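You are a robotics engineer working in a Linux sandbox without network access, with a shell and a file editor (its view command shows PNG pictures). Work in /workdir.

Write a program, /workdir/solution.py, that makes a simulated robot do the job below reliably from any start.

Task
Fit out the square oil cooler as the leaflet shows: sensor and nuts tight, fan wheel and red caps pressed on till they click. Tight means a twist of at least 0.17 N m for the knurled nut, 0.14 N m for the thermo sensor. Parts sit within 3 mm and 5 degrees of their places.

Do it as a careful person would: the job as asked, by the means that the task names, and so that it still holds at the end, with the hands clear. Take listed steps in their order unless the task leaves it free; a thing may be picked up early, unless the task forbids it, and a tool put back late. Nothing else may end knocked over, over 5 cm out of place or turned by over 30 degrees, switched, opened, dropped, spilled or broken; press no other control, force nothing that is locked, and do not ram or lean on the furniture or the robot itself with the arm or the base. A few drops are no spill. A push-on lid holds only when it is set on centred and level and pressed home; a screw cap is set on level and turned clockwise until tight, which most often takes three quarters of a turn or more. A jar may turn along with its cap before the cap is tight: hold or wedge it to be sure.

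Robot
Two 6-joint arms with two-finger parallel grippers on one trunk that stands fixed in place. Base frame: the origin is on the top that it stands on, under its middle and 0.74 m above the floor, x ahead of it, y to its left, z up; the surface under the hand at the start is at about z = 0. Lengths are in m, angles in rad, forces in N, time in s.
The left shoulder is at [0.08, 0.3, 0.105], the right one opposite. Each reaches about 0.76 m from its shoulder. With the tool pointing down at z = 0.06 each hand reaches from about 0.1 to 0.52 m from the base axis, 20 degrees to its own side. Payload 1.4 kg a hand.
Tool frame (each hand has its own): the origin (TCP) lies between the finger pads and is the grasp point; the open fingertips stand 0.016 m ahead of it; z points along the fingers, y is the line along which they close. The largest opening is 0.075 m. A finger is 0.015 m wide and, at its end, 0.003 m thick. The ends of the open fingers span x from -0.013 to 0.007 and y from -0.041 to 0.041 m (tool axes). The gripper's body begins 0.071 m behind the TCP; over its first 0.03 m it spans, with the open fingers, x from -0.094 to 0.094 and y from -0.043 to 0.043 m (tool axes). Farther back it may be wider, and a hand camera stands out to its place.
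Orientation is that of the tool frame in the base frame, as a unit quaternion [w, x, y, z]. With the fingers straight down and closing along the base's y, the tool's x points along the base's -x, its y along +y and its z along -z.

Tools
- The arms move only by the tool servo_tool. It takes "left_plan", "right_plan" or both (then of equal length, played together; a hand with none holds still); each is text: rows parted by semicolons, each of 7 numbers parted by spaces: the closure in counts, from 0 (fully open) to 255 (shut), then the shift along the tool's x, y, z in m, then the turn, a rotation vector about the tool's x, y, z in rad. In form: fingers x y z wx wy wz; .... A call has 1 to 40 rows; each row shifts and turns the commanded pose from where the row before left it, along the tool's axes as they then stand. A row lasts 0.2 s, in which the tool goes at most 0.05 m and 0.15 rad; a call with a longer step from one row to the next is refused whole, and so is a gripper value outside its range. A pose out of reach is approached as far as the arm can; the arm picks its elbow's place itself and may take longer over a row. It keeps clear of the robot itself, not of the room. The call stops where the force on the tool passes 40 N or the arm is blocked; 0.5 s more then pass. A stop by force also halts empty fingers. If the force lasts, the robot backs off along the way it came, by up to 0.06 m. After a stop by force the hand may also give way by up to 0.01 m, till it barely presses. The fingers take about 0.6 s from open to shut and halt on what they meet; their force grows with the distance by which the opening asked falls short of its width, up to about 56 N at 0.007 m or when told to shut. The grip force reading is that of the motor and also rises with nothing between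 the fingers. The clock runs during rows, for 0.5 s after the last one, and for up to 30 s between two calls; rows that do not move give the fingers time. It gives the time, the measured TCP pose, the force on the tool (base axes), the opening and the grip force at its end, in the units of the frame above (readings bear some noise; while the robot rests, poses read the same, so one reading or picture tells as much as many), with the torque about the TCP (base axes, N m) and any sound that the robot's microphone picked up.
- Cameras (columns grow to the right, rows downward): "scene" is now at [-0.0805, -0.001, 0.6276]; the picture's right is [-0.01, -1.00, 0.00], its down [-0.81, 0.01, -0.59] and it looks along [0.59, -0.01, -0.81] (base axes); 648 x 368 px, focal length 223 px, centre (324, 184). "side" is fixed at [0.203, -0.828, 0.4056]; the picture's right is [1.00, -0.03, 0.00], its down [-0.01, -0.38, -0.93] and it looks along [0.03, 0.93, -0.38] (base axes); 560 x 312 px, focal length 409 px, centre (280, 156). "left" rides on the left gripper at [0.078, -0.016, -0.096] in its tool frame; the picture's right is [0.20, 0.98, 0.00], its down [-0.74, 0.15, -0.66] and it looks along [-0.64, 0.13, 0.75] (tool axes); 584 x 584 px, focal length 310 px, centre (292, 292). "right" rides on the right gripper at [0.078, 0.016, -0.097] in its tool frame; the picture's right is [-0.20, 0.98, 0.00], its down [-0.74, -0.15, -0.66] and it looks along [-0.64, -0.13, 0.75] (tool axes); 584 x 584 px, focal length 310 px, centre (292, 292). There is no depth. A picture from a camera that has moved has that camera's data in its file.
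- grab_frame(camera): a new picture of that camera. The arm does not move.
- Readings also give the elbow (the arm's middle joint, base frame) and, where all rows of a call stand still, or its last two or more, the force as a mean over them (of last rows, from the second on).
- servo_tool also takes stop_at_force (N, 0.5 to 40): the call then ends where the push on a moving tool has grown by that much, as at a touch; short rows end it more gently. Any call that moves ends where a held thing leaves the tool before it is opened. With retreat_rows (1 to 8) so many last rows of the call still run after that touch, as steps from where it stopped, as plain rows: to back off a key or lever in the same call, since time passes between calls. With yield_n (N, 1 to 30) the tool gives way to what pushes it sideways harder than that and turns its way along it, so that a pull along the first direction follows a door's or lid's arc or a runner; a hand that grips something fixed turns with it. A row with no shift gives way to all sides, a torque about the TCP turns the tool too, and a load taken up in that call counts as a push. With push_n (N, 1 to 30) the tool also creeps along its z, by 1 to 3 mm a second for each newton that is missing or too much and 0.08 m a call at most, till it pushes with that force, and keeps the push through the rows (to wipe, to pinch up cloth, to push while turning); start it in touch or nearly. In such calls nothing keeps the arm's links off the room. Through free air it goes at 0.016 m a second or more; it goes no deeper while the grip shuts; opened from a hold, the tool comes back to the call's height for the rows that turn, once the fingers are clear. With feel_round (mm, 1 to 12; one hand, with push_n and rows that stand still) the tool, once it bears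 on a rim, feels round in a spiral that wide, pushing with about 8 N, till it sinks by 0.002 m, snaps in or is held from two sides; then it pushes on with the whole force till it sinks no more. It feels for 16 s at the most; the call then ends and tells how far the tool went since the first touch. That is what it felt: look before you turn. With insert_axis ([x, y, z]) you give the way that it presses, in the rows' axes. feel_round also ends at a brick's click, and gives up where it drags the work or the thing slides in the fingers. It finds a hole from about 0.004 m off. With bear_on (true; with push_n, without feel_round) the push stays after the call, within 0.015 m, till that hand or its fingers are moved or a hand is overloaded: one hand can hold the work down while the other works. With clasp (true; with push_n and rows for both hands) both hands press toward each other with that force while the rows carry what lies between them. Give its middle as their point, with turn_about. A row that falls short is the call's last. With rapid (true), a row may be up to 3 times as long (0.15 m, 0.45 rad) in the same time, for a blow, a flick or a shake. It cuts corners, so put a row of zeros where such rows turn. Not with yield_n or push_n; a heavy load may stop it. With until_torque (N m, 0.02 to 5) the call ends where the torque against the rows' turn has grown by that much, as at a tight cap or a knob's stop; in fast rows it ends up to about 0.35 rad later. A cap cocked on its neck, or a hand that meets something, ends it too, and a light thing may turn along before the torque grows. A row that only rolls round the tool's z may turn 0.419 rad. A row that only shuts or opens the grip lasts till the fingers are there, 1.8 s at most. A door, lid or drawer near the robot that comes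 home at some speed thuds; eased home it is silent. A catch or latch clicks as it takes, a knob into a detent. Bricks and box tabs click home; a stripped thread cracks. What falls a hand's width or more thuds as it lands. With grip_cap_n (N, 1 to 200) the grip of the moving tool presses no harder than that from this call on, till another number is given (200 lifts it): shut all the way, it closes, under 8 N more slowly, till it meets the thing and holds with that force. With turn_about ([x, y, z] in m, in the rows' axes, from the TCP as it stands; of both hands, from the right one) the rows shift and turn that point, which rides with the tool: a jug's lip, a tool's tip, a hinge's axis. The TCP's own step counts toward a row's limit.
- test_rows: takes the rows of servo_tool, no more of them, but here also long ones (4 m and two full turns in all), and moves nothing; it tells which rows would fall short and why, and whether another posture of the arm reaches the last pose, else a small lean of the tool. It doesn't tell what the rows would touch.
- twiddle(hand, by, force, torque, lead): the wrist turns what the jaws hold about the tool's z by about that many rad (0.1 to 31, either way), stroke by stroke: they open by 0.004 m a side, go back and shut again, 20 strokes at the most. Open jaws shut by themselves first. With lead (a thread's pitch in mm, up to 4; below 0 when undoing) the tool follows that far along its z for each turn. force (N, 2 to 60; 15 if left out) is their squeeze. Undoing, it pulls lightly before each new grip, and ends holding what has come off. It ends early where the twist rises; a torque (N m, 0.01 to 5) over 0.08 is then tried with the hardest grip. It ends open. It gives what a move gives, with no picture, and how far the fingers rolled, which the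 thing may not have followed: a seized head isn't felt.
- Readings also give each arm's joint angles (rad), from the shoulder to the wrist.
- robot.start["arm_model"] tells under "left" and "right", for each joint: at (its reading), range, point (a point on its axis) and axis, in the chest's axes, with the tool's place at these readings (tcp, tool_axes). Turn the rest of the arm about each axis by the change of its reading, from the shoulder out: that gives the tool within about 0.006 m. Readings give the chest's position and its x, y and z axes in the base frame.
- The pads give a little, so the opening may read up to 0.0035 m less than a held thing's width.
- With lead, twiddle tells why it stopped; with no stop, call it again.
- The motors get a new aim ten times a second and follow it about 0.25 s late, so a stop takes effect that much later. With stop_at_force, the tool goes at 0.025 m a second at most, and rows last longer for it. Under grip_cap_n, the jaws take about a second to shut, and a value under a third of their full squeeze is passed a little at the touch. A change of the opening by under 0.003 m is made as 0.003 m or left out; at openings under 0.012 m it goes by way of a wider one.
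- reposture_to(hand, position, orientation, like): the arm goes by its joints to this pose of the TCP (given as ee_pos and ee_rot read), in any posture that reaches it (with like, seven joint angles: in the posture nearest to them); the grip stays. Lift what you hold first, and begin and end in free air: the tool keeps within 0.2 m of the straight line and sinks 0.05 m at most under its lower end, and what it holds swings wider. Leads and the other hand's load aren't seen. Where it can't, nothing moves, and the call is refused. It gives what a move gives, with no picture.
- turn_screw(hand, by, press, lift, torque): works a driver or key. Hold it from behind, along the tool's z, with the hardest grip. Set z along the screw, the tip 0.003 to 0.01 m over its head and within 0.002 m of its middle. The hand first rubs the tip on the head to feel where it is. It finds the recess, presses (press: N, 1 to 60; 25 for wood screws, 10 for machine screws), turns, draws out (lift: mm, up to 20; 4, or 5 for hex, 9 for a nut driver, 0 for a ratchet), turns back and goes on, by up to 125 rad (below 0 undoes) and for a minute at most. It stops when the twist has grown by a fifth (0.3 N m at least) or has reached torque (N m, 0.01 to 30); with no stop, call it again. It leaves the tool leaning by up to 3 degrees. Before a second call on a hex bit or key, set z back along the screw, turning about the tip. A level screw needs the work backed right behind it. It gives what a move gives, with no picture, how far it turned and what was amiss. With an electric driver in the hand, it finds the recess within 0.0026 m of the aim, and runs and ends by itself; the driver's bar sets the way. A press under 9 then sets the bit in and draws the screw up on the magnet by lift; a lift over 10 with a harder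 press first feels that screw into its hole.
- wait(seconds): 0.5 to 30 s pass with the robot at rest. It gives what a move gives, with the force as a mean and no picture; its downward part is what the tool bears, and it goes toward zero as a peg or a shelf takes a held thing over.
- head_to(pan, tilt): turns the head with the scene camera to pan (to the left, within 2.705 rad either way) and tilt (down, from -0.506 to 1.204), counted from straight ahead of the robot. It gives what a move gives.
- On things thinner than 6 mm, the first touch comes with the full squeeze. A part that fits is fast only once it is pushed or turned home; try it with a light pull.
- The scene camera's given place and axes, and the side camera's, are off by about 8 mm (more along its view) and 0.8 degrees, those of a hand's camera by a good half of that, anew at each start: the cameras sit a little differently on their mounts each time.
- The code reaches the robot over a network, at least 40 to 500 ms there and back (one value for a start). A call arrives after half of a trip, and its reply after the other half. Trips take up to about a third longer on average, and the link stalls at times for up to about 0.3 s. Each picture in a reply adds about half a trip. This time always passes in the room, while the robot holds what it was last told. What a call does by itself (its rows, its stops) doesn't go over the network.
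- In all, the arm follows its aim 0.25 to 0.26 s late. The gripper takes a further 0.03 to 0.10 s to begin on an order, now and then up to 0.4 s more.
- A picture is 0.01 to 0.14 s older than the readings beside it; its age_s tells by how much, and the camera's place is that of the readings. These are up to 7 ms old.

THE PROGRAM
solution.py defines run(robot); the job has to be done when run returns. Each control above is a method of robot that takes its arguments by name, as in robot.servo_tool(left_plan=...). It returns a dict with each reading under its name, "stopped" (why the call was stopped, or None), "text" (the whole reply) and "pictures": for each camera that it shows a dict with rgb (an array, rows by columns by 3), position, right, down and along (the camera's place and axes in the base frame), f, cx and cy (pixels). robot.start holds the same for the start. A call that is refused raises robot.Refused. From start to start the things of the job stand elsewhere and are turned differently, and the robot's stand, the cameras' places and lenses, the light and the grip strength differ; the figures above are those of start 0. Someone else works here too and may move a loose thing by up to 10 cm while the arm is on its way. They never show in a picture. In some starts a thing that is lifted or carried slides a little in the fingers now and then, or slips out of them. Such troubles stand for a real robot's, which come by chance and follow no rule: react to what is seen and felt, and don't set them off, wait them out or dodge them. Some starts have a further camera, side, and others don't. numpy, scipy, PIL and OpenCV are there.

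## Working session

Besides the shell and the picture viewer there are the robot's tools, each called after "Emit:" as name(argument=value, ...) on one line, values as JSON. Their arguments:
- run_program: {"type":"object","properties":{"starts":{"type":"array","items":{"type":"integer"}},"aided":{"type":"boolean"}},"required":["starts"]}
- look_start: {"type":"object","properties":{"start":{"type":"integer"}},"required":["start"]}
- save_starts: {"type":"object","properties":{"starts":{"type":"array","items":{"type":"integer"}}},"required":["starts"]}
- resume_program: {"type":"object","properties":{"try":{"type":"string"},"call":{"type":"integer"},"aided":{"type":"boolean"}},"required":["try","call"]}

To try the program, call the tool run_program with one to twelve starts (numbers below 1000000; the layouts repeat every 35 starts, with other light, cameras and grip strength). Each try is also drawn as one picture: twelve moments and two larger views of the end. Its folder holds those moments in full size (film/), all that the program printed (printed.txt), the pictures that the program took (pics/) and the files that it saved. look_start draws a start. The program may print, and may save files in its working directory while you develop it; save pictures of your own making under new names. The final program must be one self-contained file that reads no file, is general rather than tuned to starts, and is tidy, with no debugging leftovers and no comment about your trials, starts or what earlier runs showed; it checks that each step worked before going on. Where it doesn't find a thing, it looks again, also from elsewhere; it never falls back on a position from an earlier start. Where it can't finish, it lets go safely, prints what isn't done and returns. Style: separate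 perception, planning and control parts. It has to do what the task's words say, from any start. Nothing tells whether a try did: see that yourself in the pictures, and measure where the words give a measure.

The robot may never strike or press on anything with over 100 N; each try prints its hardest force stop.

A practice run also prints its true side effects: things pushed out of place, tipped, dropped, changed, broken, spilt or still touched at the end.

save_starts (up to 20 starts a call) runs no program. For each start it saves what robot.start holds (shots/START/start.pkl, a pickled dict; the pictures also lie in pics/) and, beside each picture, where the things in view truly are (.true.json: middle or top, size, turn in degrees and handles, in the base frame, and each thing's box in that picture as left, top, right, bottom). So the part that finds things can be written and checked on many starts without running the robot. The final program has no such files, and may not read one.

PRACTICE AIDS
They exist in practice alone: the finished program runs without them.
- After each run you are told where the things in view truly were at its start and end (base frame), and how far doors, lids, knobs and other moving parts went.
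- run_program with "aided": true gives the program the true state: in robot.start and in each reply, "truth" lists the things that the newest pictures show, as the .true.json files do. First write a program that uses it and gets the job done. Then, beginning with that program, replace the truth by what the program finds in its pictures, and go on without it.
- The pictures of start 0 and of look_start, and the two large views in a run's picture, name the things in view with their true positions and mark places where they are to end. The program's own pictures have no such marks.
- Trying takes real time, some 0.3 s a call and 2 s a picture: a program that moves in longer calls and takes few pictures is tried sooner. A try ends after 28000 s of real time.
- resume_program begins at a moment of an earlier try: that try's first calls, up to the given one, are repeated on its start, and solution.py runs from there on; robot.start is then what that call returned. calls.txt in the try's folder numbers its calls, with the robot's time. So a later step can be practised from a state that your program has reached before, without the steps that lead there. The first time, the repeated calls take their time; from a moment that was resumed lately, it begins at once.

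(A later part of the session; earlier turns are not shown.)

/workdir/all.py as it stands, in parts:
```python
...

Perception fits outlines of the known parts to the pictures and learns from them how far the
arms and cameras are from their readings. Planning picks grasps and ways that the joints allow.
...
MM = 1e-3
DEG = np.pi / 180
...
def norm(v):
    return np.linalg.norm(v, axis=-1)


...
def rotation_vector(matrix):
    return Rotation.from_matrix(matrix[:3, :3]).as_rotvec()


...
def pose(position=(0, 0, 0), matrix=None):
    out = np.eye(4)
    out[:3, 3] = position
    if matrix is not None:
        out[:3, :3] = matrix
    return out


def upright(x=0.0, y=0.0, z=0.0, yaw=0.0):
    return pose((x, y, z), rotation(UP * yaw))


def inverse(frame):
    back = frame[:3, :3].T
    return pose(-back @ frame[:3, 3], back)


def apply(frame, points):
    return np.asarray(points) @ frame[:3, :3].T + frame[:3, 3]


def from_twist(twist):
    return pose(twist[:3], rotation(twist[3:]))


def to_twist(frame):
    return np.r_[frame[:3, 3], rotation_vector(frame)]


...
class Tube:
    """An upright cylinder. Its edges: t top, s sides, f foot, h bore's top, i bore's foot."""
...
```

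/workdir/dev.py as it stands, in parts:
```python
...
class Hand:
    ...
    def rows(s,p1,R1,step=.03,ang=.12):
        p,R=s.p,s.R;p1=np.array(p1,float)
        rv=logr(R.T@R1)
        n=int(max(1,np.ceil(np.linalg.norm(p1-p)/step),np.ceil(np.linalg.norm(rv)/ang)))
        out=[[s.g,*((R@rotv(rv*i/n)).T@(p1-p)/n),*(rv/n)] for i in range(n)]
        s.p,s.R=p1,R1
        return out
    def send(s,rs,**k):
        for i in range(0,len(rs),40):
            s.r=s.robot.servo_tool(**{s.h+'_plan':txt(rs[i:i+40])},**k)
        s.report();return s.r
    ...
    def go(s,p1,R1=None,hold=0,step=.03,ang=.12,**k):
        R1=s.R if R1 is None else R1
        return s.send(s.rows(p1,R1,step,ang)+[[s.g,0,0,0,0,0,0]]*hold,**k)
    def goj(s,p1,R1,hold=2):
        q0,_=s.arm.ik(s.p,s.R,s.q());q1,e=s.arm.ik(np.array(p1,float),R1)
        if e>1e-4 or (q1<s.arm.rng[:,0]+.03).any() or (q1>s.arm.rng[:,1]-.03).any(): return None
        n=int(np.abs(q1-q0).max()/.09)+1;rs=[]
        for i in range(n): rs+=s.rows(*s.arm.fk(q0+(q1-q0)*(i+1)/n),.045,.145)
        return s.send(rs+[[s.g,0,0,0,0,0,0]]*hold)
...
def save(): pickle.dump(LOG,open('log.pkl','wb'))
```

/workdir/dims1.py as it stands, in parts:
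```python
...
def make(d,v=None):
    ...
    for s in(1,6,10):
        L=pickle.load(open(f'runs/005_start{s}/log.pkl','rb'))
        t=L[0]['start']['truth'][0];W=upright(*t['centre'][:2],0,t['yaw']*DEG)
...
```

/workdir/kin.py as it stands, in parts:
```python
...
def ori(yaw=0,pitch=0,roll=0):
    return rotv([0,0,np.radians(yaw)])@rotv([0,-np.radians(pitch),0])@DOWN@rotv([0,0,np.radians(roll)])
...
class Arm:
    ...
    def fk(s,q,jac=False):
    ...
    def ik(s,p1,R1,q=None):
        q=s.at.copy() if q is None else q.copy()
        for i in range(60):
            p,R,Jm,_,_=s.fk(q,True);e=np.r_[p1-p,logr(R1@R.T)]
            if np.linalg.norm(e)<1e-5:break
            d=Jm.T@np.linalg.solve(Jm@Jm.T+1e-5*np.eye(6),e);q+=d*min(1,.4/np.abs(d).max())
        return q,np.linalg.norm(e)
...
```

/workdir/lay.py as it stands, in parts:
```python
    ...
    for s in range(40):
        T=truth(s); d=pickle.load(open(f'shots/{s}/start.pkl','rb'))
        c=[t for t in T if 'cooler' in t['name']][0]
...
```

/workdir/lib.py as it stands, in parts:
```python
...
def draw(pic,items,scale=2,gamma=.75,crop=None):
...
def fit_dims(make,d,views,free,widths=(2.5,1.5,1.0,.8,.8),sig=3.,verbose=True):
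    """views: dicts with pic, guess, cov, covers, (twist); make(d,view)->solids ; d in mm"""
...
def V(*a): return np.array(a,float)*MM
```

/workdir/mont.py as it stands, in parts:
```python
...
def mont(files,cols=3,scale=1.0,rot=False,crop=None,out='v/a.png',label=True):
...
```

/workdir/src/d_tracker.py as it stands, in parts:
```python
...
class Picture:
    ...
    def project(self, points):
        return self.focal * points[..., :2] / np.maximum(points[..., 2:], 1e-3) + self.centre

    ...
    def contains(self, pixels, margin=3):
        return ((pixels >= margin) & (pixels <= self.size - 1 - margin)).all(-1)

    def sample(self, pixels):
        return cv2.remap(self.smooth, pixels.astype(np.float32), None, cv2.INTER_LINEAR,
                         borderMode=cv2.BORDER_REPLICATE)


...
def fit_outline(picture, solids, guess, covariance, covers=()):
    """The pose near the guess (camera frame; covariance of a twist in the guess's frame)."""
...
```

```bash
cd /workdir && cat > dims3.py <<'E'
from dims1 import *
d,views=pickle.load(open('dims2.pkl','rb'))
Z=('tz','h','fz','pz','ez','cz','bz','st','H')
d={k:(48+(v-48)*72/73 if k in Z else v*72/73) for k,v in d.items()}
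for v in views:
    v['fit']=fit_outline(v['pic'],make(d),v['guess'],v['cov'],v['covers']);v['twist']=to_twist(inverse(v['guess'])@v['fit'].frame)
d=fit_dims(make,d,views,[k for k in d if k not in('st','sx','H')],(1.2,.8,.8,.7),verbose=False)
pickle.dump((d,views),open('dims3.pkl','wb'))
ims=[]
for X,extra in((V(72,72,135),1),(V(-72,-72,135),1),(V(114,-40,60),0),(V(114,40,54),0)):
    c=[]
    for v in views:
        P=apply(v['fit'].frame,X);u=v['pic'].project(P)
        if v['pic'].contains(u,40) and u[1]<250: c.append((P[2],id(v),v,u))
    for _,_,v,u in sorted(c)[:9:2]:
        S=[Tube(X[0],X[1],2*MM,.1,.138,edges=dict(t=0))] if extra else [s for s in make(d) if isinstance(s,Tube)]
        ims.append(draw(v['pic'],[(S,v['fit'].frame,v['covers'])],4,crop=(*u,40)))
mont(ims,5)
E
python3 dims3.py; cat > kfit.py <<'E'
from lib import *
from kin import Arm
from scipy.optimize import least_squares
d,views=pickle.load(open('dims3.pkl','rb'))
for s in(1,6,10):
    st=pickle.load(open(f'shots/{s}/start.pkl','rb'));arm=Arm(st,'left')
    vs=[v for v in views if v['s']==s]
    print('fk vs read',np.std([arm.fk(v['q'])[0]-v['tool'][:3,3] for v in vs],0)*1000,np.mean([arm.fk(v['q'])[0]-v['tool'][:3,3] for v in vs],0)*1000)
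    M=np.mean([to_twist(inverse(v['tool'])@v['pic'].read_pose) for v in vs],0);print(M*1000)
    def res(x,mode):
        r=[]
        for v in vs:
            p,R,J,A,P=arm.fk(v['q'],True)
            com=P[5]+R[:,2]*.03
            tau=np.cross(com-P,[0,0,-1.]);tau=(tau*A).sum(1)
            dq=x[:6]+mode*x[15:21]*tau/.1
            T=pose(*arm.fk(v['q']+dq*DEG))@inverse(pose(p,R))@v['pic'].read_pose@from_twist(x[6:12]*np.repeat([MM,DEG],3))
            W=v['W']@upright(x[12]*MM,x[13]*MM,x[21]*MM,x[14]*DEG)
            E=W@inverse(v['fit'].frame)@inverse(T)
            r+=[*(apply(E,p)-p)/MM,*rotation_vector(E)/DEG*3]
        return np.r_[r,x/np.r_[[2]*6,[4]*3,[.5]*3,.3,.3,.3,[1]*6,3]*.4]
    for mode in(0,1):
        o=least_squares(res,np.zeros(22),args=(mode,),loss='soft_l1');r=o.fun[:-22].reshape(-1,6)/[1,1,1,3,3,3]
        print(s,mode,'rms',r.std(0),'dq',o.x[:6],'he',o.x[6:12],'flex',o.x[15:21],'z',o.x[21:])
    if s==6: print(r[:12])
E
python3 kfit.py
```

```text
pitch=13.32, tz=45.67, tr=1.50, sr=2.83, h=46.87, px=114.06, py=39.97, pr=8.75, fz=53.74, pz=66.03, pb=6.16, fr=15.04, ex=136.67, ez=46.76, ey=84.38, ty=83.61, cx=87.81, cz=47.46, bx=114.07, by=40.07, br=12.72, bz=57.40, bb=7.25, l0=-129.24, l1=-98.85, m0=9.76, m1=60.11
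[0.   0.03 0.   0.   0.04 0.01 0.01 0.01 0.03 0.03 0.01 0.01 0.02 0.03 0.01 0.02 0.01 0.04 0.02 0.02 0.01 0.04 0.02 0.03 0.02 0.02 0.03]
0:0.52/0.3 1:0.81/0.1 2:0.82/-0.2 3:0.83/0.0 4:0.81/-0.2 5:0.84/0.0 6:0.82/-0.1 7:0.84/-0.0 8:0.83/-0.1 9:0.83/-0.1 10:0.84/-0.1 11:0.83/-0.1 12:0.85/-0.1 13:0.81/-0.1 14:0.86/-0.1 15:0.79/-0.2 16:0.87/-0.0 17:0.77/-0.2 18:0.88/-0.0 19:0.27/0.5 20:0.58/0.0 21:0.63/0.0 22:0.58/0.0 23:0.69/-0.0 24:0.39/-0.0 25:0.73/0.1 26:0.29/0.1 27:0.36/0.2 28:0.43/0.1 29:0.65/-0.1 30:0.70/0.1 31:0.57/-0.2 32:0.48/0.2 33:0.47/-0.3 34:0.73/0.1 35:0.62/0.1 36:0.60/-0.0 37:0.63/0.1 38:0.60/0.0 39:0.37/-0.0 40:0.76/0.1 41:0.25/0.1 42:0.26/0.2 43:0.45/0.0 44:0.67/-0.1 45:0.71/0.2 46:0.62/0.0 47:0.54/-0.1 48:0.48/-0.1 49:0.78/-0.0 50:0.36/0.0 51:0.68/0.0 52:0.59/-0.1 53:0.81/-0.1 54:0.84/-0.0 55:0.87/0.0 56:0.86/-0.1
fk vs read [0.21 0.25 0.23] [-0.04  0.1  -0.05]
[  78.28  -16.41  -96.78 -600.36 -487.61 1303.04]
1 0 rms [0.5  0.63 0.96 0.22 0.17 0.19] dq [-0.05 -0.05  0.73  1.02  2.18 -1.27] he [-1.63 -0.74 -2.39  0.25 -0.19  0.06] flex [0. 0. 0. 0. 0. 0.] z [-1.32]
1 1 rms [0.5  0.69 0.84 0.23 0.16 0.19] dq [ 0.07  0.45 -1.24  1.44  2.18 -1.24] he [-1.68 -1.68 -1.39  0.25 -0.17  0.06] flex [ 0.   -0.11  0.47 -0.04  0.31  0.  ] z [-0.65]
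fk vs read [0.23 0.17 0.21] [ 0.02  0.04 -0.19]
[  78.22  -16.11  -97.07 -599.56 -487.37 1303.19]
6 0 rms [0.65 0.81 0.82 0.25 0.16 0.2 ] dq [ 0.34 -0.31 -0.24  0.27  0.64  4.29] he [-0.97  0.38 -6.01  0.02  0.34 -0.  ] flex [0. 0. 0. 0. 0. 0.] z [3.26]
6 1 rms [0.64 0.81 0.8  0.24 0.16 0.2 ] dq [ 0.33 -0.83  0.79 -0.18  0.6   4.28] he [-0.9  -0.43 -5.06  0.01  0.32 -0.01] flex [-0.    0.12 -0.17  0.29  0.77 -0.  ] z [0.55]
[[ 0.41  1.69  0.72 -0.11 -0.38  0.2 ]
 [ 0.51  0.86  0.39  0.02  0.07  0.19]
 [ 0.35  0.6  -0.61 -0.26  0.15 -0.05]
 [-0.   -0.91 -0.18  0.18  0.04 -0.27]
 [ 0.21  0.61 -0.04 -0.37  0.04  0.26]
 [ 0.49  0.96  0.   -0.28  0.07  0.02]
 [ 0.27  0.34 -1.25  0.36 -0.17  0.21]
 [-0.89 -0.85 -0.48  0.3  -0.16 -0.09]
 [-0.52 -0.99 -0.03  0.14  0.01 -0.33]
 [-1.17 -1.14  0.67  0.17 -0.42 -0.13]
 [-0.14  0.45 -0.88  0.14 -0.07  0.19]
 [-1.37  0.08 -0.37 -0.1   0.06 -0.22]]
fk vs read [0.23 0.22 0.25] [-0.03 -0.16 -0.06]
[  78.23  -16.31  -96.9  -599.15 -487.63 1303.6 ]
10 0 rms [0.43 0.7  0.65 0.21 0.16 0.17] dq [ 0.71 -0.17  0.77  1.3   0.89 -2.38] he [ 0.44  0.29 -1.76 -0.13 -0.2  -0.06] flex [0. 0. 0. 0. 0. 0.] z [-1.9]
10 1 rms [0.44 0.77 0.62 0.2  0.17 0.17] dq [ 0.61  0.11 -0.8   1.59  0.89 -2.4 ] he [ 0.43 -0.72 -0.65 -0.11 -0.21 -0.07] flex [ 0.   -0.03  0.38 -0.01  0.16  0.  ] z [-1.92]
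```

View /workdir/v/a.png

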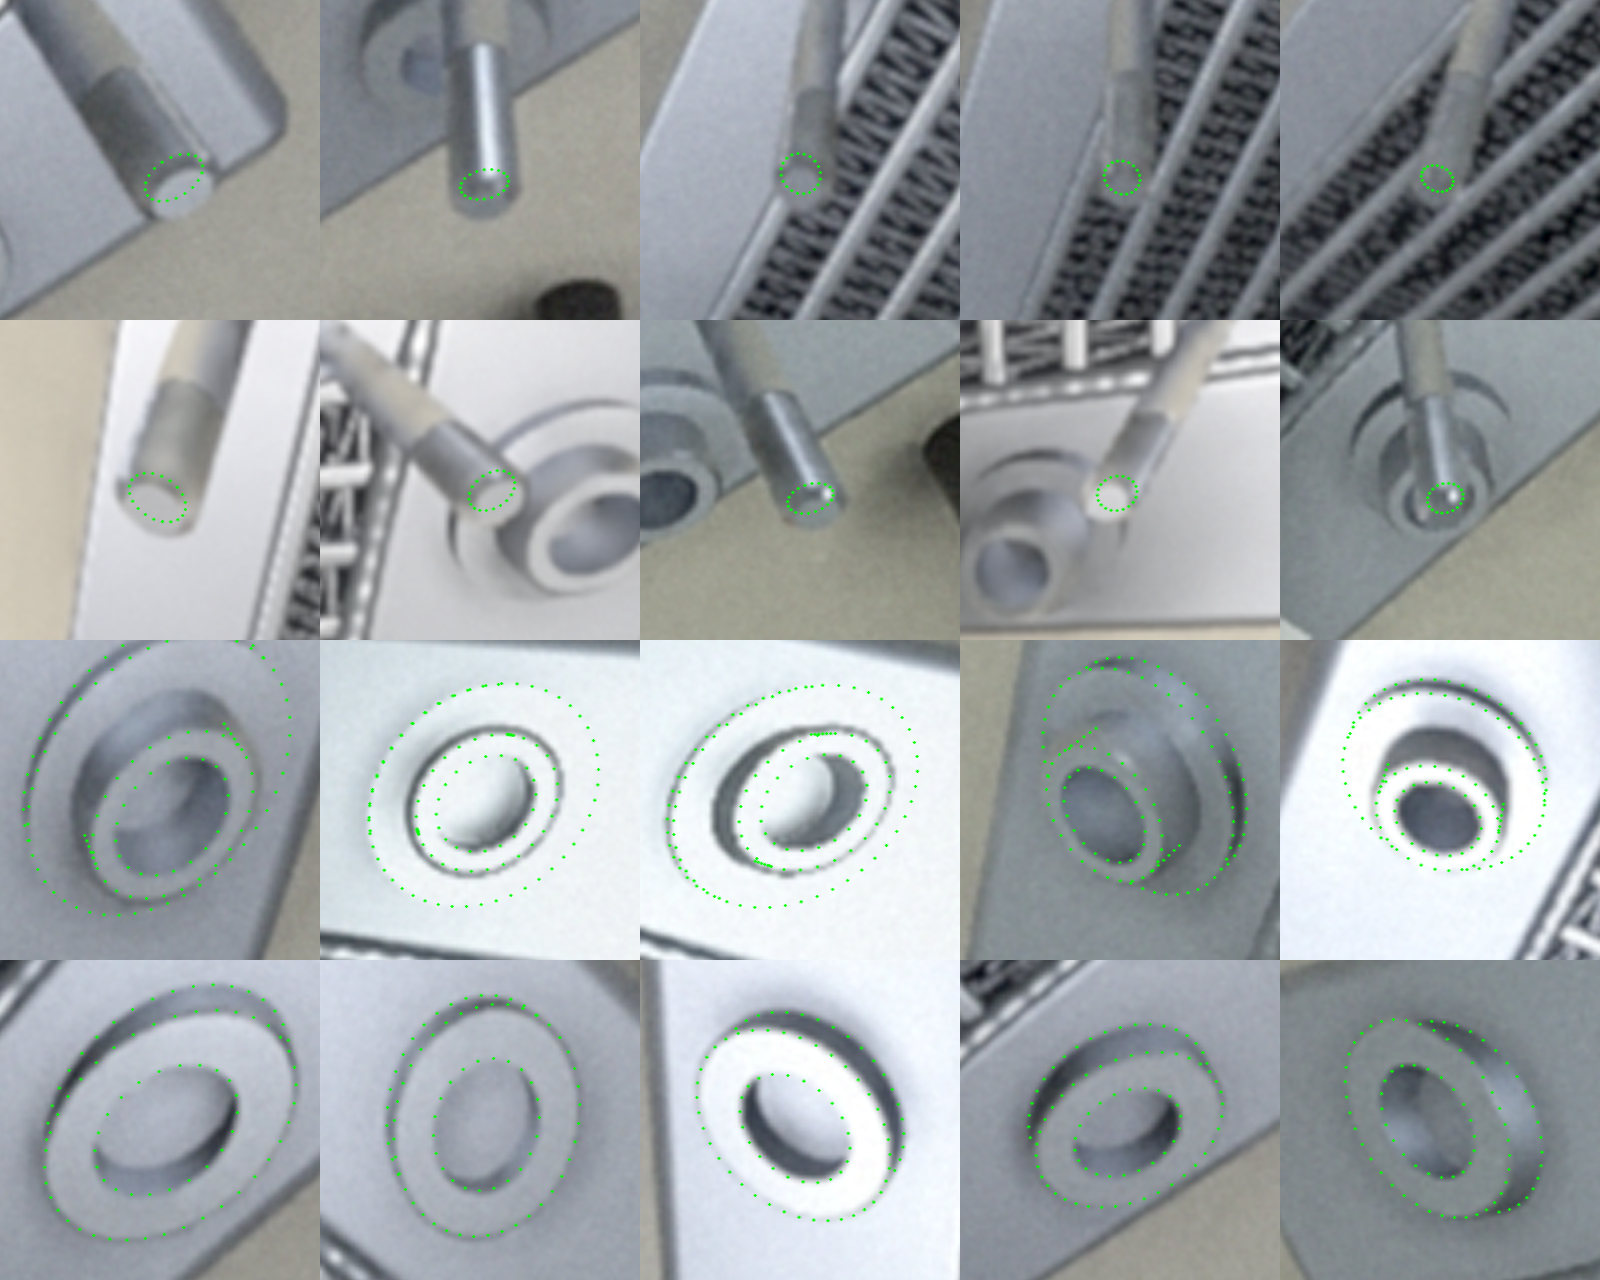

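```bash
cd /workdir && cat > plot.py <<'E'
import cv2,numpy as np
def panel(series,title='',w=300,h=220,line=False):
    im=np.full((h,w,3),255,np.uint8)
    X=np.concatenate([np.asarray(s[0],float) for s in series]);Y=np.concatenate([np.asarray(s[1],float) for s in series])
    x0,x1,y0,y1=X.min(),X.max()+1e-9,Y.min(),Y.max()+1e-9
    P=lambda x,y:(int(8+(x-x0)/(x1-x0)*(w-16)),int(h-8-(y-y0)/(y1-y0)*(h-30)))
    if y0<0<y1: cv2.line(im,P(x0,0),P(x1,0),(200,200,200))
    if x0<0<x1: cv2.line(im,P(0,y0),P(0,y1),(200,200,200))
    for k,s in enumerate(series):
        c=[(0,0,255),(0,160,0),(255,0,0),(0,0,0),(200,0,200),(0,180,200)][k%6]
        pts=[P(x,y) for x,y in zip(*s)]
        for p in pts: cv2.circle(im,p,2,c,-1)
        if line: cv2.polylines(im,[np.array(pts)],False,c)
    cv2.putText(im,f'{title} x[{x0:.3g},{x1:.3g}] y[{y0:.3g},{y1:.3g}]',(2,12),0,.38,(0,0,0));cv2.rectangle(im,(0,0),(w-1,h-1),(0,0,0))
    return im
E
cat > kfit2.py <<'E'
from lib import *
from kin import Arm
from plot import panel
from scipy.optimize import least_squares
d,views=pickle.load(open('dims3.pkl','rb'))
D=[]
for s in(1,6,10):
    st=pickle.load(open(f'shots/{s}/start.pkl','rb'));arm=Arm(st,'left')
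    vs=[v for v in views if v['s']==s]
    L=pickle.load(open(f'runs/005_start{s}/log.pkl','rb'));M=[l for l in L if l['kind']=='move']
    def res(x):
        r=[]
        for v in vs:
            p,R,J,A,P=arm.fk(v['q'],True)
            T=pose(*arm.fk(v['q']+x[:6]*DEG))@inverse(pose(p,R))@v['pic'].read_pose@from_twist(x[6:12]*np.repeat([MM,DEG],3))
            W=v['W']@upright(x[12]*MM,x[13]*MM,-2*MM,x[14]*DEG)
            E=W@inverse(v['fit'].frame)@inverse(T)
            r+=list(np.linalg.solve(J,np.r_[apply(E,p)-p,rotation_vector(E)])*1000)
        return np.r_[r,x/np.r_[[2]*6,[4]*3,[.5]*3,.3,.3,.3]*2]
    o=least_squares(res,np.zeros(15));r=o.fun[:-15].reshape(-1,6);print(o.x,r.std(0))
    q=np.array([m['q'] for m in M]);qc=np.array([m['qc'] for m in M])
    D.append((r,(qc-q)[1:27]*1000,np.diff(q,axis=0)[:26]))
ims=[panel([(d[1][:,j],d[0][:,j]) for d in D],f'j{j} res vs cmd-q') for j in range(6)]+[panel([(d[2][:,j],d[1][:,j]) for d in D],f'j{j} cmd-q vs move') for j in range(6)]
mont(ims,6)
E
python3 kfit2.py
```

```text
[ 0.52  0.39  0.34  0.98  2.22 -1.04 -1.26 -1.24 -1.77  0.17 -0.11  0.1   2.46  1.62  0.05] [3.94 3.55 4.74 3.27 4.4  4.16]
[ 0.34 -0.32  0.4  -0.39  0.6   4.13 -0.89 -1.33 -3.95  0.03  0.41 -0.01  1.78  1.86 -0.14] [4.7  2.66 3.5  2.26 5.45 3.21]
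[ 0.17  0.53  0.17  1.2   0.96 -2.14  0.52 -0.16 -1.7  -0.11 -0.18 -0.08 -1.38 -4.4   0.83] [4.46 3.15 5.17 3.94 4.75 3.59]
```

View /workdir/v/a.png

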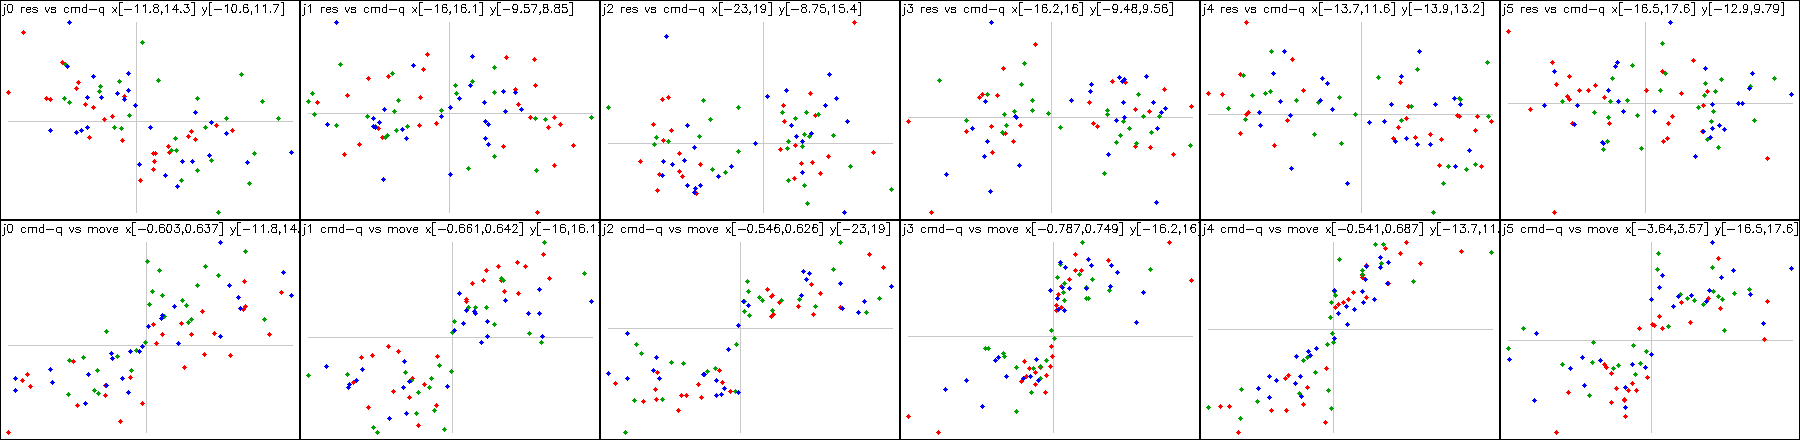

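```bash
cd /workdir
cat > solution.py <<'E'
import sys; sys.path.insert(0,'/workdir')
from dev import *
import io,contextlib
def run(robot):
  with contextlib.redirect_stdout(open('out.txt','w')):
    L=Hand(robot,'left')
    L.goj([.38,.33,.15],ori(5,3))
    def goq(q,n=1,hold=0):
        q0,_=L.arm.ik(L.p,L.R,L.q());rs=[]
        for i in range(n): rs+=L.rows(*L.arm.fk(q0+(q-q0)*(i+1)/n))
        L.send(rs+[[0]*7]*hold)
    q,_=L.arm.ik(L.p,L.R,L.q());q=q+[0,0,-.05,-.1,0,0];goq(q,3)
    for i in range(3): goq(q,1,4)
    for st in [.003]*14+[-.003]*20+[0]*2+[.01]*6+[-.01]*6+[.03,0,-.03,0,.03,0,.03,0,-.05,0]:
        q=q+st;goq(q)
    for dz in [-.002]*12+[.002]*12+[-.02,0,-.02,0,.02,0,.02,0]:
        L.go(L.p+[0,0,dz],step=.004)
    save()
E
```

```text
(no output)
```

Emit:
run_program(starts=[14], aided=true)

```text
start 14: the program ran to its end; ended at 92 s after 95 calls; force stops 0; side effects: none; picture: runs/006_start14/film.png
truly, at the start (base frame, m): square oil cooler middle [0.259, 0.121, 0.069], turned -91.0 degrees; fan shroud middle [0.227, 0.48, 0.03], turned 60.0 degrees; fan motor middle [0.4, 0.324, 0.02], turned 174.0 degrees; fan guard middle [0.257, -0.138, 0.009], turned -167.0 degrees; rubber spacer middle [0.404, -0.043, 0.006], turned -53.0 degrees; rubber spacer middle [0.624, -0.113, 0.006], turned -130.0 degrees; rubber spacer middle [0.446, -0.234, 0.006], turned -66.0 degrees; rubber spacer middle [0.533, -0.095, 0.006], turned 36.0 degrees; fan wheel middle [0.578, 0.467, 0.012], turned -131.0 degrees; knurled nut middle [0.467, -0.105, 0.008], turned 80.0 degrees; knurled nut middle [0.618, -0.182, 0.008], turned -98.0 degrees; knurled nut middle [0.394, 0.029, 0.008], turned -57.0 degrees; knurled nut middle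 [0.252, -0.265, 0.008], turned -164.0 degrees; port cap middle [0.388, 0.152, 0.008], turned -59.0 degrees; port cap middle [0.167, 0.309, 0.008], turned -106.0 degrees; thermo sensor middle [0.38, 0.228, 0.018], turned -102.0 degrees
truly, at the end (base frame, m): square oil cooler middle [0.259, 0.121, 0.069], turned -91.0 degrees; fan shroud middle [0.227, 0.48, 0.03], turned 60.0 degrees; fan motor middle [0.4, 0.324, 0.02], turned 174.0 degrees; fan guard middle [0.257, -0.138, 0.009], turned -167.0 degrees; rubber spacer middle [0.404, -0.043, 0.006], turned -53.0 degrees; rubber spacer middle [0.624, -0.113, 0.006], turned -130.0 degrees; rubber spacer middle [0.446, -0.234, 0.006], turned -66.0 degrees; rubber spacer middle [0.533, -0.095, 0.006], turned 36.0 degrees; fan wheel middle [0.578, 0.467, 0.012], turned -131.0 degrees; knurled nut middle [0.467, -0.105, 0.008], turned 80.0 degrees; knurled nut middle [0.618, -0.182, 0.008], turned -98.0 degrees; knurled nut middle [0.394, 0.029, 0.008], turned -57.0 degrees; knurled nut middle [0.252, -0.265, 0.008], turned -164.0 degrees; port cap middle [0.388, 0.152, 0.008], turned -59.0 degrees; port cap middle [0.167, 0.309, 0.008], turned -106.0 degrees; thermo sensor middle [0.38, 0.228, 0.018], turned -102.0 degrees
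```

```bash
cd /workdir && cat > p1.py <<'E'
from lib import *
from plot import panel
M=[l for l in pickle.load(open(sorted(glob.glob('runs/*/log.pkl'))[-1],'rb')) if l['kind']=='move'][1:]
q=np.array([m['q'] for m in M])*1000;qc=np.array([m['qc'] for m in M])*1000;n=np.arange(len(q))
k=62
ims=[panel([(n[:k],qc[:k,j]-qc[0,j]),(n[:k],q[:k,j]-qc[0,j])],f'j{j}',600,260,True) for j in range(6)]
p=np.array([m['r']['left_ee_pos'] for m in M])*1000;pc=np.array([m['cmd'][0] for m in M])*1000
ims+=[panel([(n[k:],(p-pc)[k:,j])],f'err{j}',600,200,True) for j in range(3)]
mont(ims,3)
E
python3 p1.py
```

```text
(no output)
```

View /workdir/v/a.png

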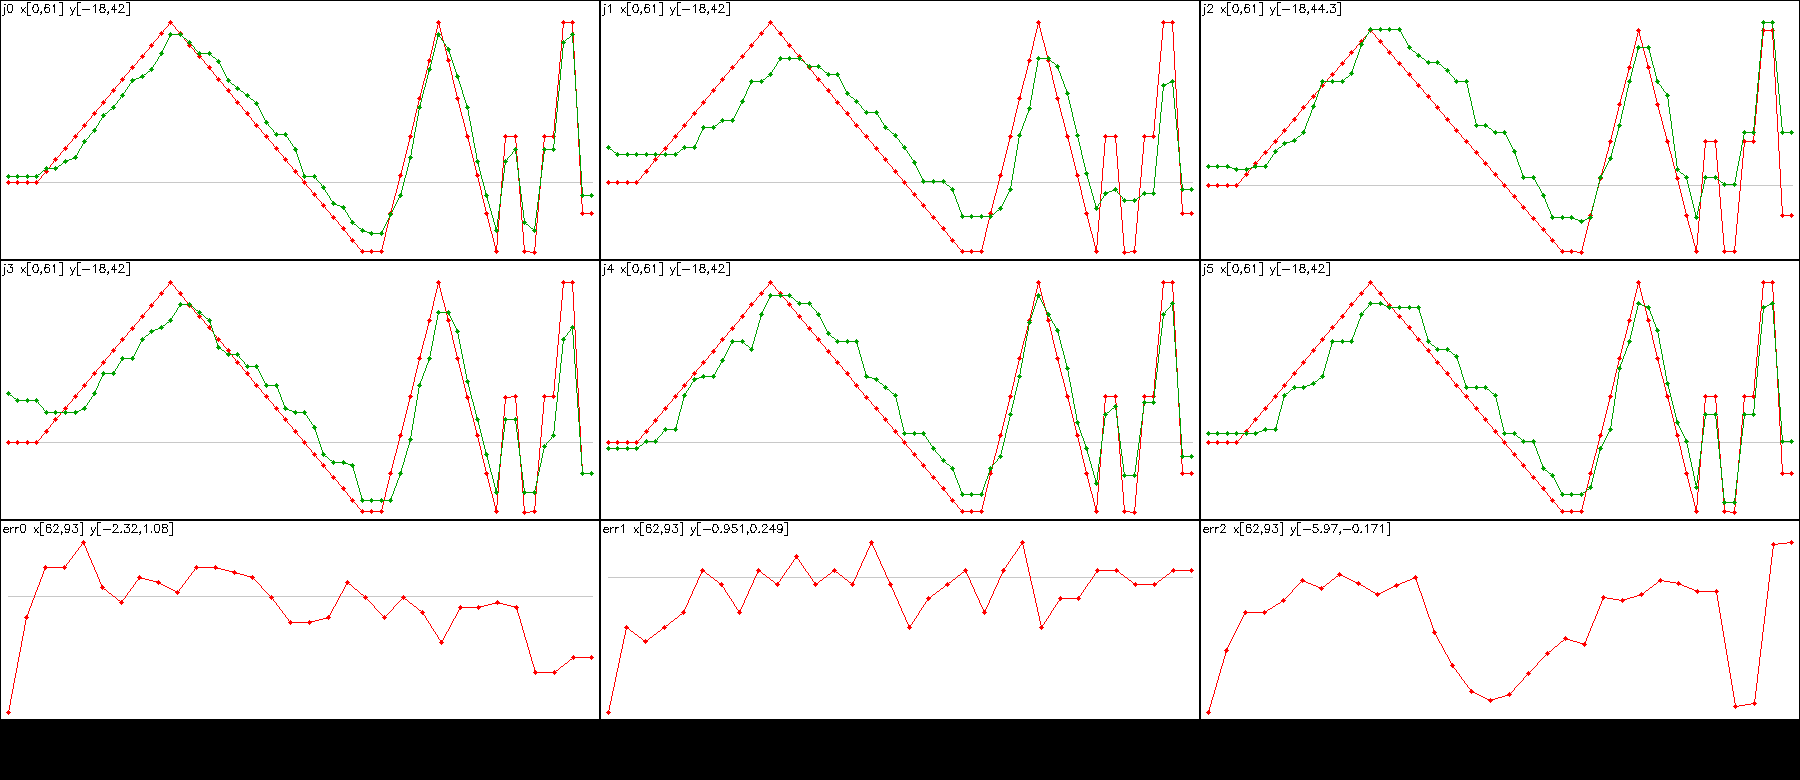

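```bash
cd /workdir && cat > solution.py <<'E'
import sys; sys.path.insert(0,'/workdir')
from dev import *
import io,contextlib
def run(robot):
  res={}
  with contextlib.redirect_stdout(open('out.txt','w')):
    L=Hand(robot,'left')
    L.goj([.36,.36,.15],ori(5,3))
    rng=np.random.default_rng(0)
    def err(p): return (pose(L.r,'left')[0]-p)*1000
    for it in range(70):
        while True:
            yaw=rng.uniform(15,50);r=rng.uniform(.2,.38);p=np.array([.06+r*np.cos(np.radians(yaw)),.3+r*np.sin(np.radians(yaw)),rng.uniform(.135,.16)])
            if L.goj(p,ori(yaw,0,rng.uniform(-40,40)),hold=0):break
        m='ABCDEFG'[it%7];E=[err(p)]
        for k in range(4):
            if m=='A': L.send([[0,0,0,.0002*(-1)**i,0,0,0] for i in range(6)])
            if m=='B': p=p-[0,0,.006];L.go(p,step=.00101)
            if m=='C': p=p-[0,0,.009];L.go(p,step=.00301)
            if m=='D': L.go(L.p-.7*E[-1]/1000)
            if m=='E': L.send(sum([L.rows(p+[0,0,z/1000],L.R) for z in(4,-3,2,-1,0)],[]))
            if m=='F': L.send([[0]*7]*6)
            if m=='G': p=p-[0,0,.004];L.go(L.p-[0,0,.004]-(k>0)*.6*E[-1]*[1,1,0]/1000,step=.0012)
            E.append(err(p))
        res.setdefault(m,[]).append(E)
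    save()
  for m,E in res.items():
    E=np.array(E);print(m,'xy rms',np.sqrt((E[...,:2]**2).sum(-1).mean(0)).round(2),'z',E[...,2].mean(0).round(1),E[...,2].std(0).round(1))
E
```

```text
(no output)
```

Emit:
run_program(starts=[16], aided=true)

```text
start 16: the program ran to its end; ended at 675 s after 351 calls; force stops 0; side effects: none; picture: runs/007_start16/film.png
truly, at the start (base frame, m): square oil cooler middle [0.308, 0.094, 0.069], turned -89.0 degrees; fan shroud middle [0.301, 0.399, 0.03], turned 42.0 degrees; fan motor middle [0.469, 0.276, 0.02], turned 144.0 degrees; fan guard middle [0.307, -0.158, 0.009], turned -93.0 degrees; rubber spacer middle [0.428, -0.282, 0.006], turned 131.0 degrees; rubber spacer middle [0.497, -0.108, 0.006], turned 115.0 degrees; rubber spacer middle [0.547, -0.148, 0.006], turned 95.0 degrees; rubber spacer middle [0.504, -0.275, 0.006], turned -177.0 degrees; fan wheel middle [0.519, 0.443, 0.012], turned -173.0 degrees; knurled nut middle [0.49, -0.221, 0.008], turned -59.0 degrees; knurled nut middle [0.462, -0.354, 0.008], turned 24.0 degrees; knurled nut middle [0.379, -0.28, 0.008], turned -20.0 degrees; knurled nut middle [0.451, 0.046, 0.008], turned -111.0 degrees; port cap middle [0.456, -0.028, 0.008], turned -149.0 degrees; port cap middle [0.441, -0.081, 0.008], turned 105.0 degrees; thermo sensor middle [0.477, 0.161, 0.018], turned -32.0 degrees
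truly, at the end (base frame, m): square oil cooler middle [0.308, 0.094, 0.069], turned -89.0 degrees; fan shroud middle [0.26, 0.471, 0.03], turned 41.0 degrees; fan motor middle [0.469, 0.276, 0.02], turned 144.0 degrees; fan guard middle [0.307, -0.158, 0.009], turned -93.0 degrees; rubber spacer middle [0.428, -0.282, 0.006], turned 131.0 degrees; rubber spacer middle [0.497, -0.108, 0.006], turned 115.0 degrees; rubber spacer middle [0.547, -0.148, 0.006], turned 95.0 degrees; rubber spacer middle [0.504, -0.275, 0.006], turned -177.0 degrees; fan wheel middle [0.519, 0.443, 0.012], turned -173.0 degrees; knurled nut middle [0.49, -0.221, 0.008], turned -59.0 degrees; knurled nut middle [0.462, -0.354, 0.008], turned 24.0 degrees; knurled nut middle [0.379, -0.28, 0.008], turned -20.0 degrees; knurled nut middle [0.451, 0.046, 0.008], turned -111.0 degrees; port cap middle [0.456, -0.028, 0.008], turned -149.0 degrees; port cap middle [0.441, -0.081, 0.008], turned 105.0 degrees; thermo sensor middle [0.477, 0.161, 0.018], turned -32.0 degrees
A xy rms [15.82 15.58 15.53 15.49 15.42] z [-0.2 -0.2 -0.2 -0.1 -0.2] [2.4 2.4 2.4 2.5 2.5]
B xy rms [7.29 5.4  3.62 1.94 1.5 ] z [-0.4  1.1  0.7  0.4  0.3] [0.9 2.3 2.2 1.2 1.2]
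C xy rms [13.38 12.94  5.36  2.14  1.93] z [0.8 4.2 2.6 2.  2. ] [3.1 4.5 2.2 2.1 2. ]
D xy rms [2.78 0.97 0.95 0.85 0.75] z [-2.1 -0.6 -0.2  0.3  0.6] [2.3 0.9 0.9 0.7 0.7]
E xy rms [13.83 13.31 13.18 13.17 13.15] z [1.2 1.7 1.6 1.6 1.6] [5.5 5.8 5.8 5.8 5.8]
F xy rms [4.53 4.2  4.17 4.16 4.13] z [-1.4 -1.4 -1.5 -1.5 -1.5] [1.6 1.7 1.7 1.7 1.7]
G xy rms [3.14 1.51 0.88 0.55 0.34] z [-1.3  1.5  1.6  1.7  1.3] [1.6 1.7 2.  2.  1.7]
```

```bash
cd /workdir && python3 - <<'E'
from lib import *
M=[l for l in pickle.load(open('runs/007_start16/log.pkl','rb')) if l['kind']=='move'][1:]
e=(np.array([m['r']['left_ee_pos'] for m in M])-np.array([m['cmd'][0] for m in M]))*1000
print(norm(e[::5]).round(0))
for m,n in enumerate('ABCDEFG'): print(n,np.median(norm(e.reshape(10,7,5,3)[:,m,:,:2]),0))
T=open('runs/007_start16/out.txt').read().split('\n')[1:]
for i in np.flatnonzero(norm(e[::5])>12)[:2]:
    for k in range(-1,3): print(T[i*5+k][:260],M[i*5+k]['q'])
E
```

```text
[ 1.  4. 38.  3.  2. 11.  3.  5.  1.  2.  4.  4.  5.  3.  1.  2.  2.  1.  2.  3.  1.  5.  2. 20.  2.  2.  4.  4.  3.  1.  3.  5.  3.  4.  3.  5.  4.  3.  1.  5.  7.  3. 45.  2.  2.  8.  4.
  2.  3.  3.  5.  2.  5. 34.  2.  2. 22. 19.  2.  4.  4.  2.  6.  1. 10.  4.  3. 32.  2.  7.]
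A [3.1  2.39 2.17 2.1  2.04]
B [3.19 0.93 0.82 0.95 0.78]
C [2.58 1.33 1.36 1.02 1.2 ]
D [2.71 2.04 1.51 1.92 2.06]
E [2.26 1.7  1.44 1.18 1.25]
F [2.49 2.04 1.96 1.84 1.79]
G [2.9  1.21 1.02 0.88 1.12]
t 24.8 p [0.2065 0.4461 0.13  ] e [0.8 0.4 0.8] dq [ 2.  7. -8.  7.  2.  4.] F [1.6, 1.2, 0.5] [-0.05, 0.02, 0.0] w 0.0749 0.1   [-0.86 -0.09  1.89  1.34  1.57  0.38]
t 26.9 p [0.2457 0.4832 0.152 ] e [-23.9 -27.9   9.5] dq [ -2. -25.  24. 130.  -4.  47.] F [-7.1, -8.5, -0.9] [0.56, -0.19, 0.43] w 0.0749 0.2   [-0.81  0.24  1.48  1.55  1.57  0.14]
t 28.5 p [0.2466 0.4839 0.1494] e [-23.  -27.2  15.9] dq [ -2. -22.  -8. 153.  -7.  39.] F [-2.7, -4.6, 4.8] [0.7, -0.1, 0.31] w 0.0749 0.1   [-0.81  0.24  1.48  1.54  1.56  0.13]
t 30.1 p [0.2625 0.4978 0.1318] e [ -7.1 -13.3   7.3] dq [  4. -12.  -5.  64. -14.  16.] F [-0.2, -2.1, 1.7] [0.0, 0.06, 0.01] w 0.0749 0.0   [-0.8   0.25  1.52  1.41  1.56  0.11]
t 227.6 p [0.2983 0.3841 0.1261] e [0.6 0.6 0.4] dq [-5.  5. -7.  4. -2.  8.] F [1.9, 0.3, 1.1] [-0.04, 0.0, 0.02] w 0.0749 0.1   [-0.33  0.09  1.72  1.33  1.57 -0.06]
t 229.5 p [0.2845 0.4876 0.1448] e [  5.7 -18.9   2.6] dq [ 41. -17.  15.  18. -39. -10.] F [1.4, -9.1, 1.0] [0.79, 0.14, -0.42] w 0.0746 0.1   [-0.73  0.27  1.45  1.44  1.53  0.1 ]
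t 231.1 p [0.281  0.4867 0.1413] e [  2.2 -19.8   8.1] dq [ 32.  -8. -13.  60. -40.  -3.] F [3.4, -5.5, 3.5] [0.67, 0.16, -0.3] w 0.0746 0.1   [-0.74  0.27  1.46  1.45  1.53  0.1 ]
t 232.6 p [0.2799 0.4995 0.1287] e [ 1.1 -7.   4.5] dq [ 11.  -7.  -7.  22. -14.   4.] F [0.9, -0.1, 0.8] [-0.14, 0.04, -0.05] w 0.0749 0.0   [-0.76  0.27  1.5   1.37  1.56  0.11]
```

```bash
cd /workdir && ls runs/007_start16/film; python3 mont.py -c 3 runs/007_start16/film/0[0158]* shots/16/pics/000_side.png shots/28/pics/000_side.png shots/26/pics/000_s*e.png shots/4/pics/000_side.png
```

```text
00_0s.png
01_36s.png
02_61s.png
03_97s.png
04_122s.png
05_170s.png
06_210s.png
07_298s.png
08_372s.png
09_512s.png
10_600s.png
11_675s.png
```

View /workdir/v/a.png

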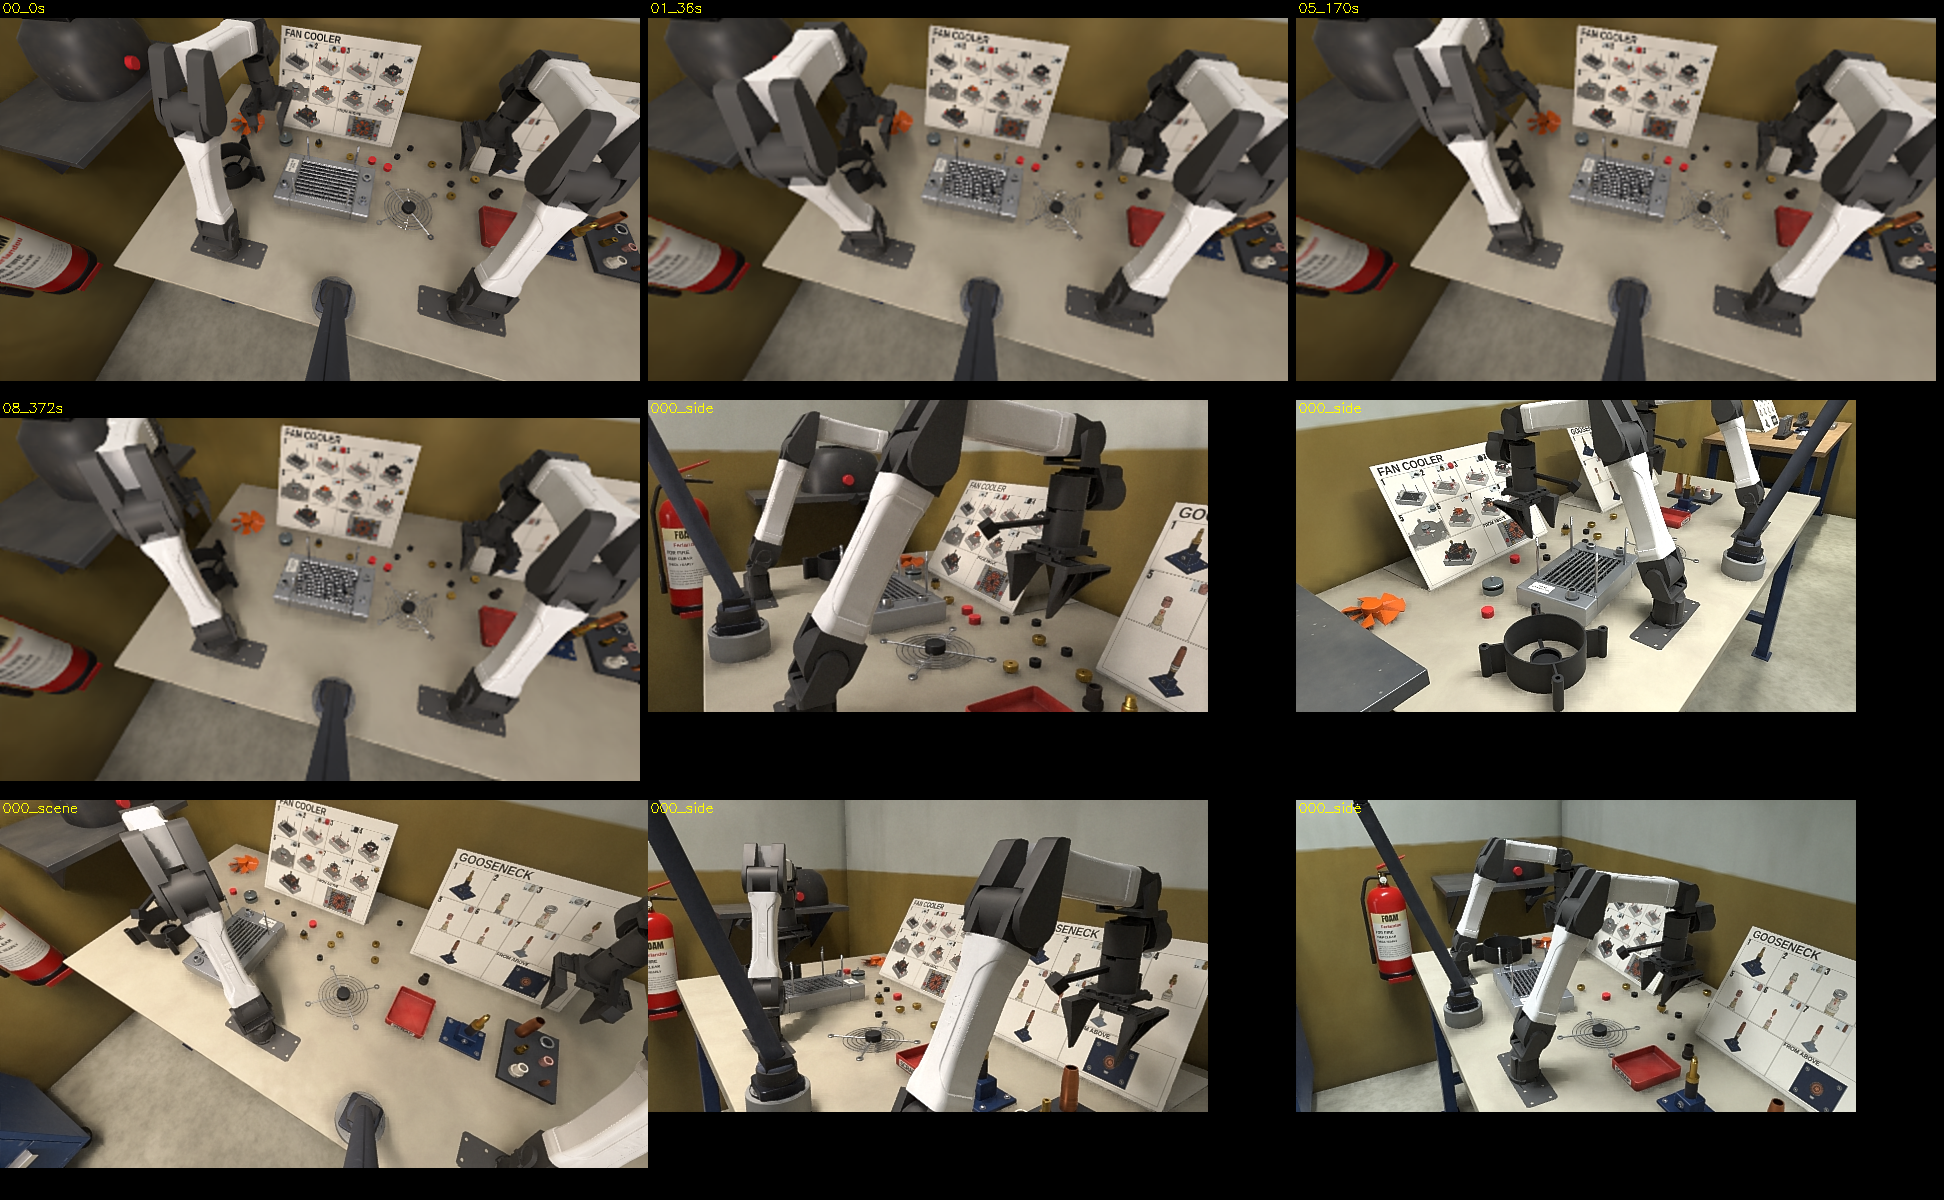

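```bash
cd /workdir
cat > room0.py <<'E'
from lib import *
ims=[]
for s in(0,6,16,26,8,29):
    p=Picture(pickle.load(open(f'shots/{s}/start.pkl','rb'))['pictures']['scene'])
    y,x=np.meshgrid(np.arange(1.1,-.9,-.0025),np.arange(.9,-.2,-.0025))
    im=p.sample(p.project(apply(inverse(p.read_pose),np.stack([x,y,0*x],-1))))[...,::-1].astype('u1').copy()
    for g in np.arange(-.8,1.1,.2): u=int((1.1-g)/.0025);cv2.line(im,(u,0),(u,8),(0,255,255));cv2.putText(im,'%.1f'%g,(u-10,20),0,.4,(0,255,255))
    ims.append(im)
mont(ims,2)
E
python3 room0.py
```

```text
(no output)
```

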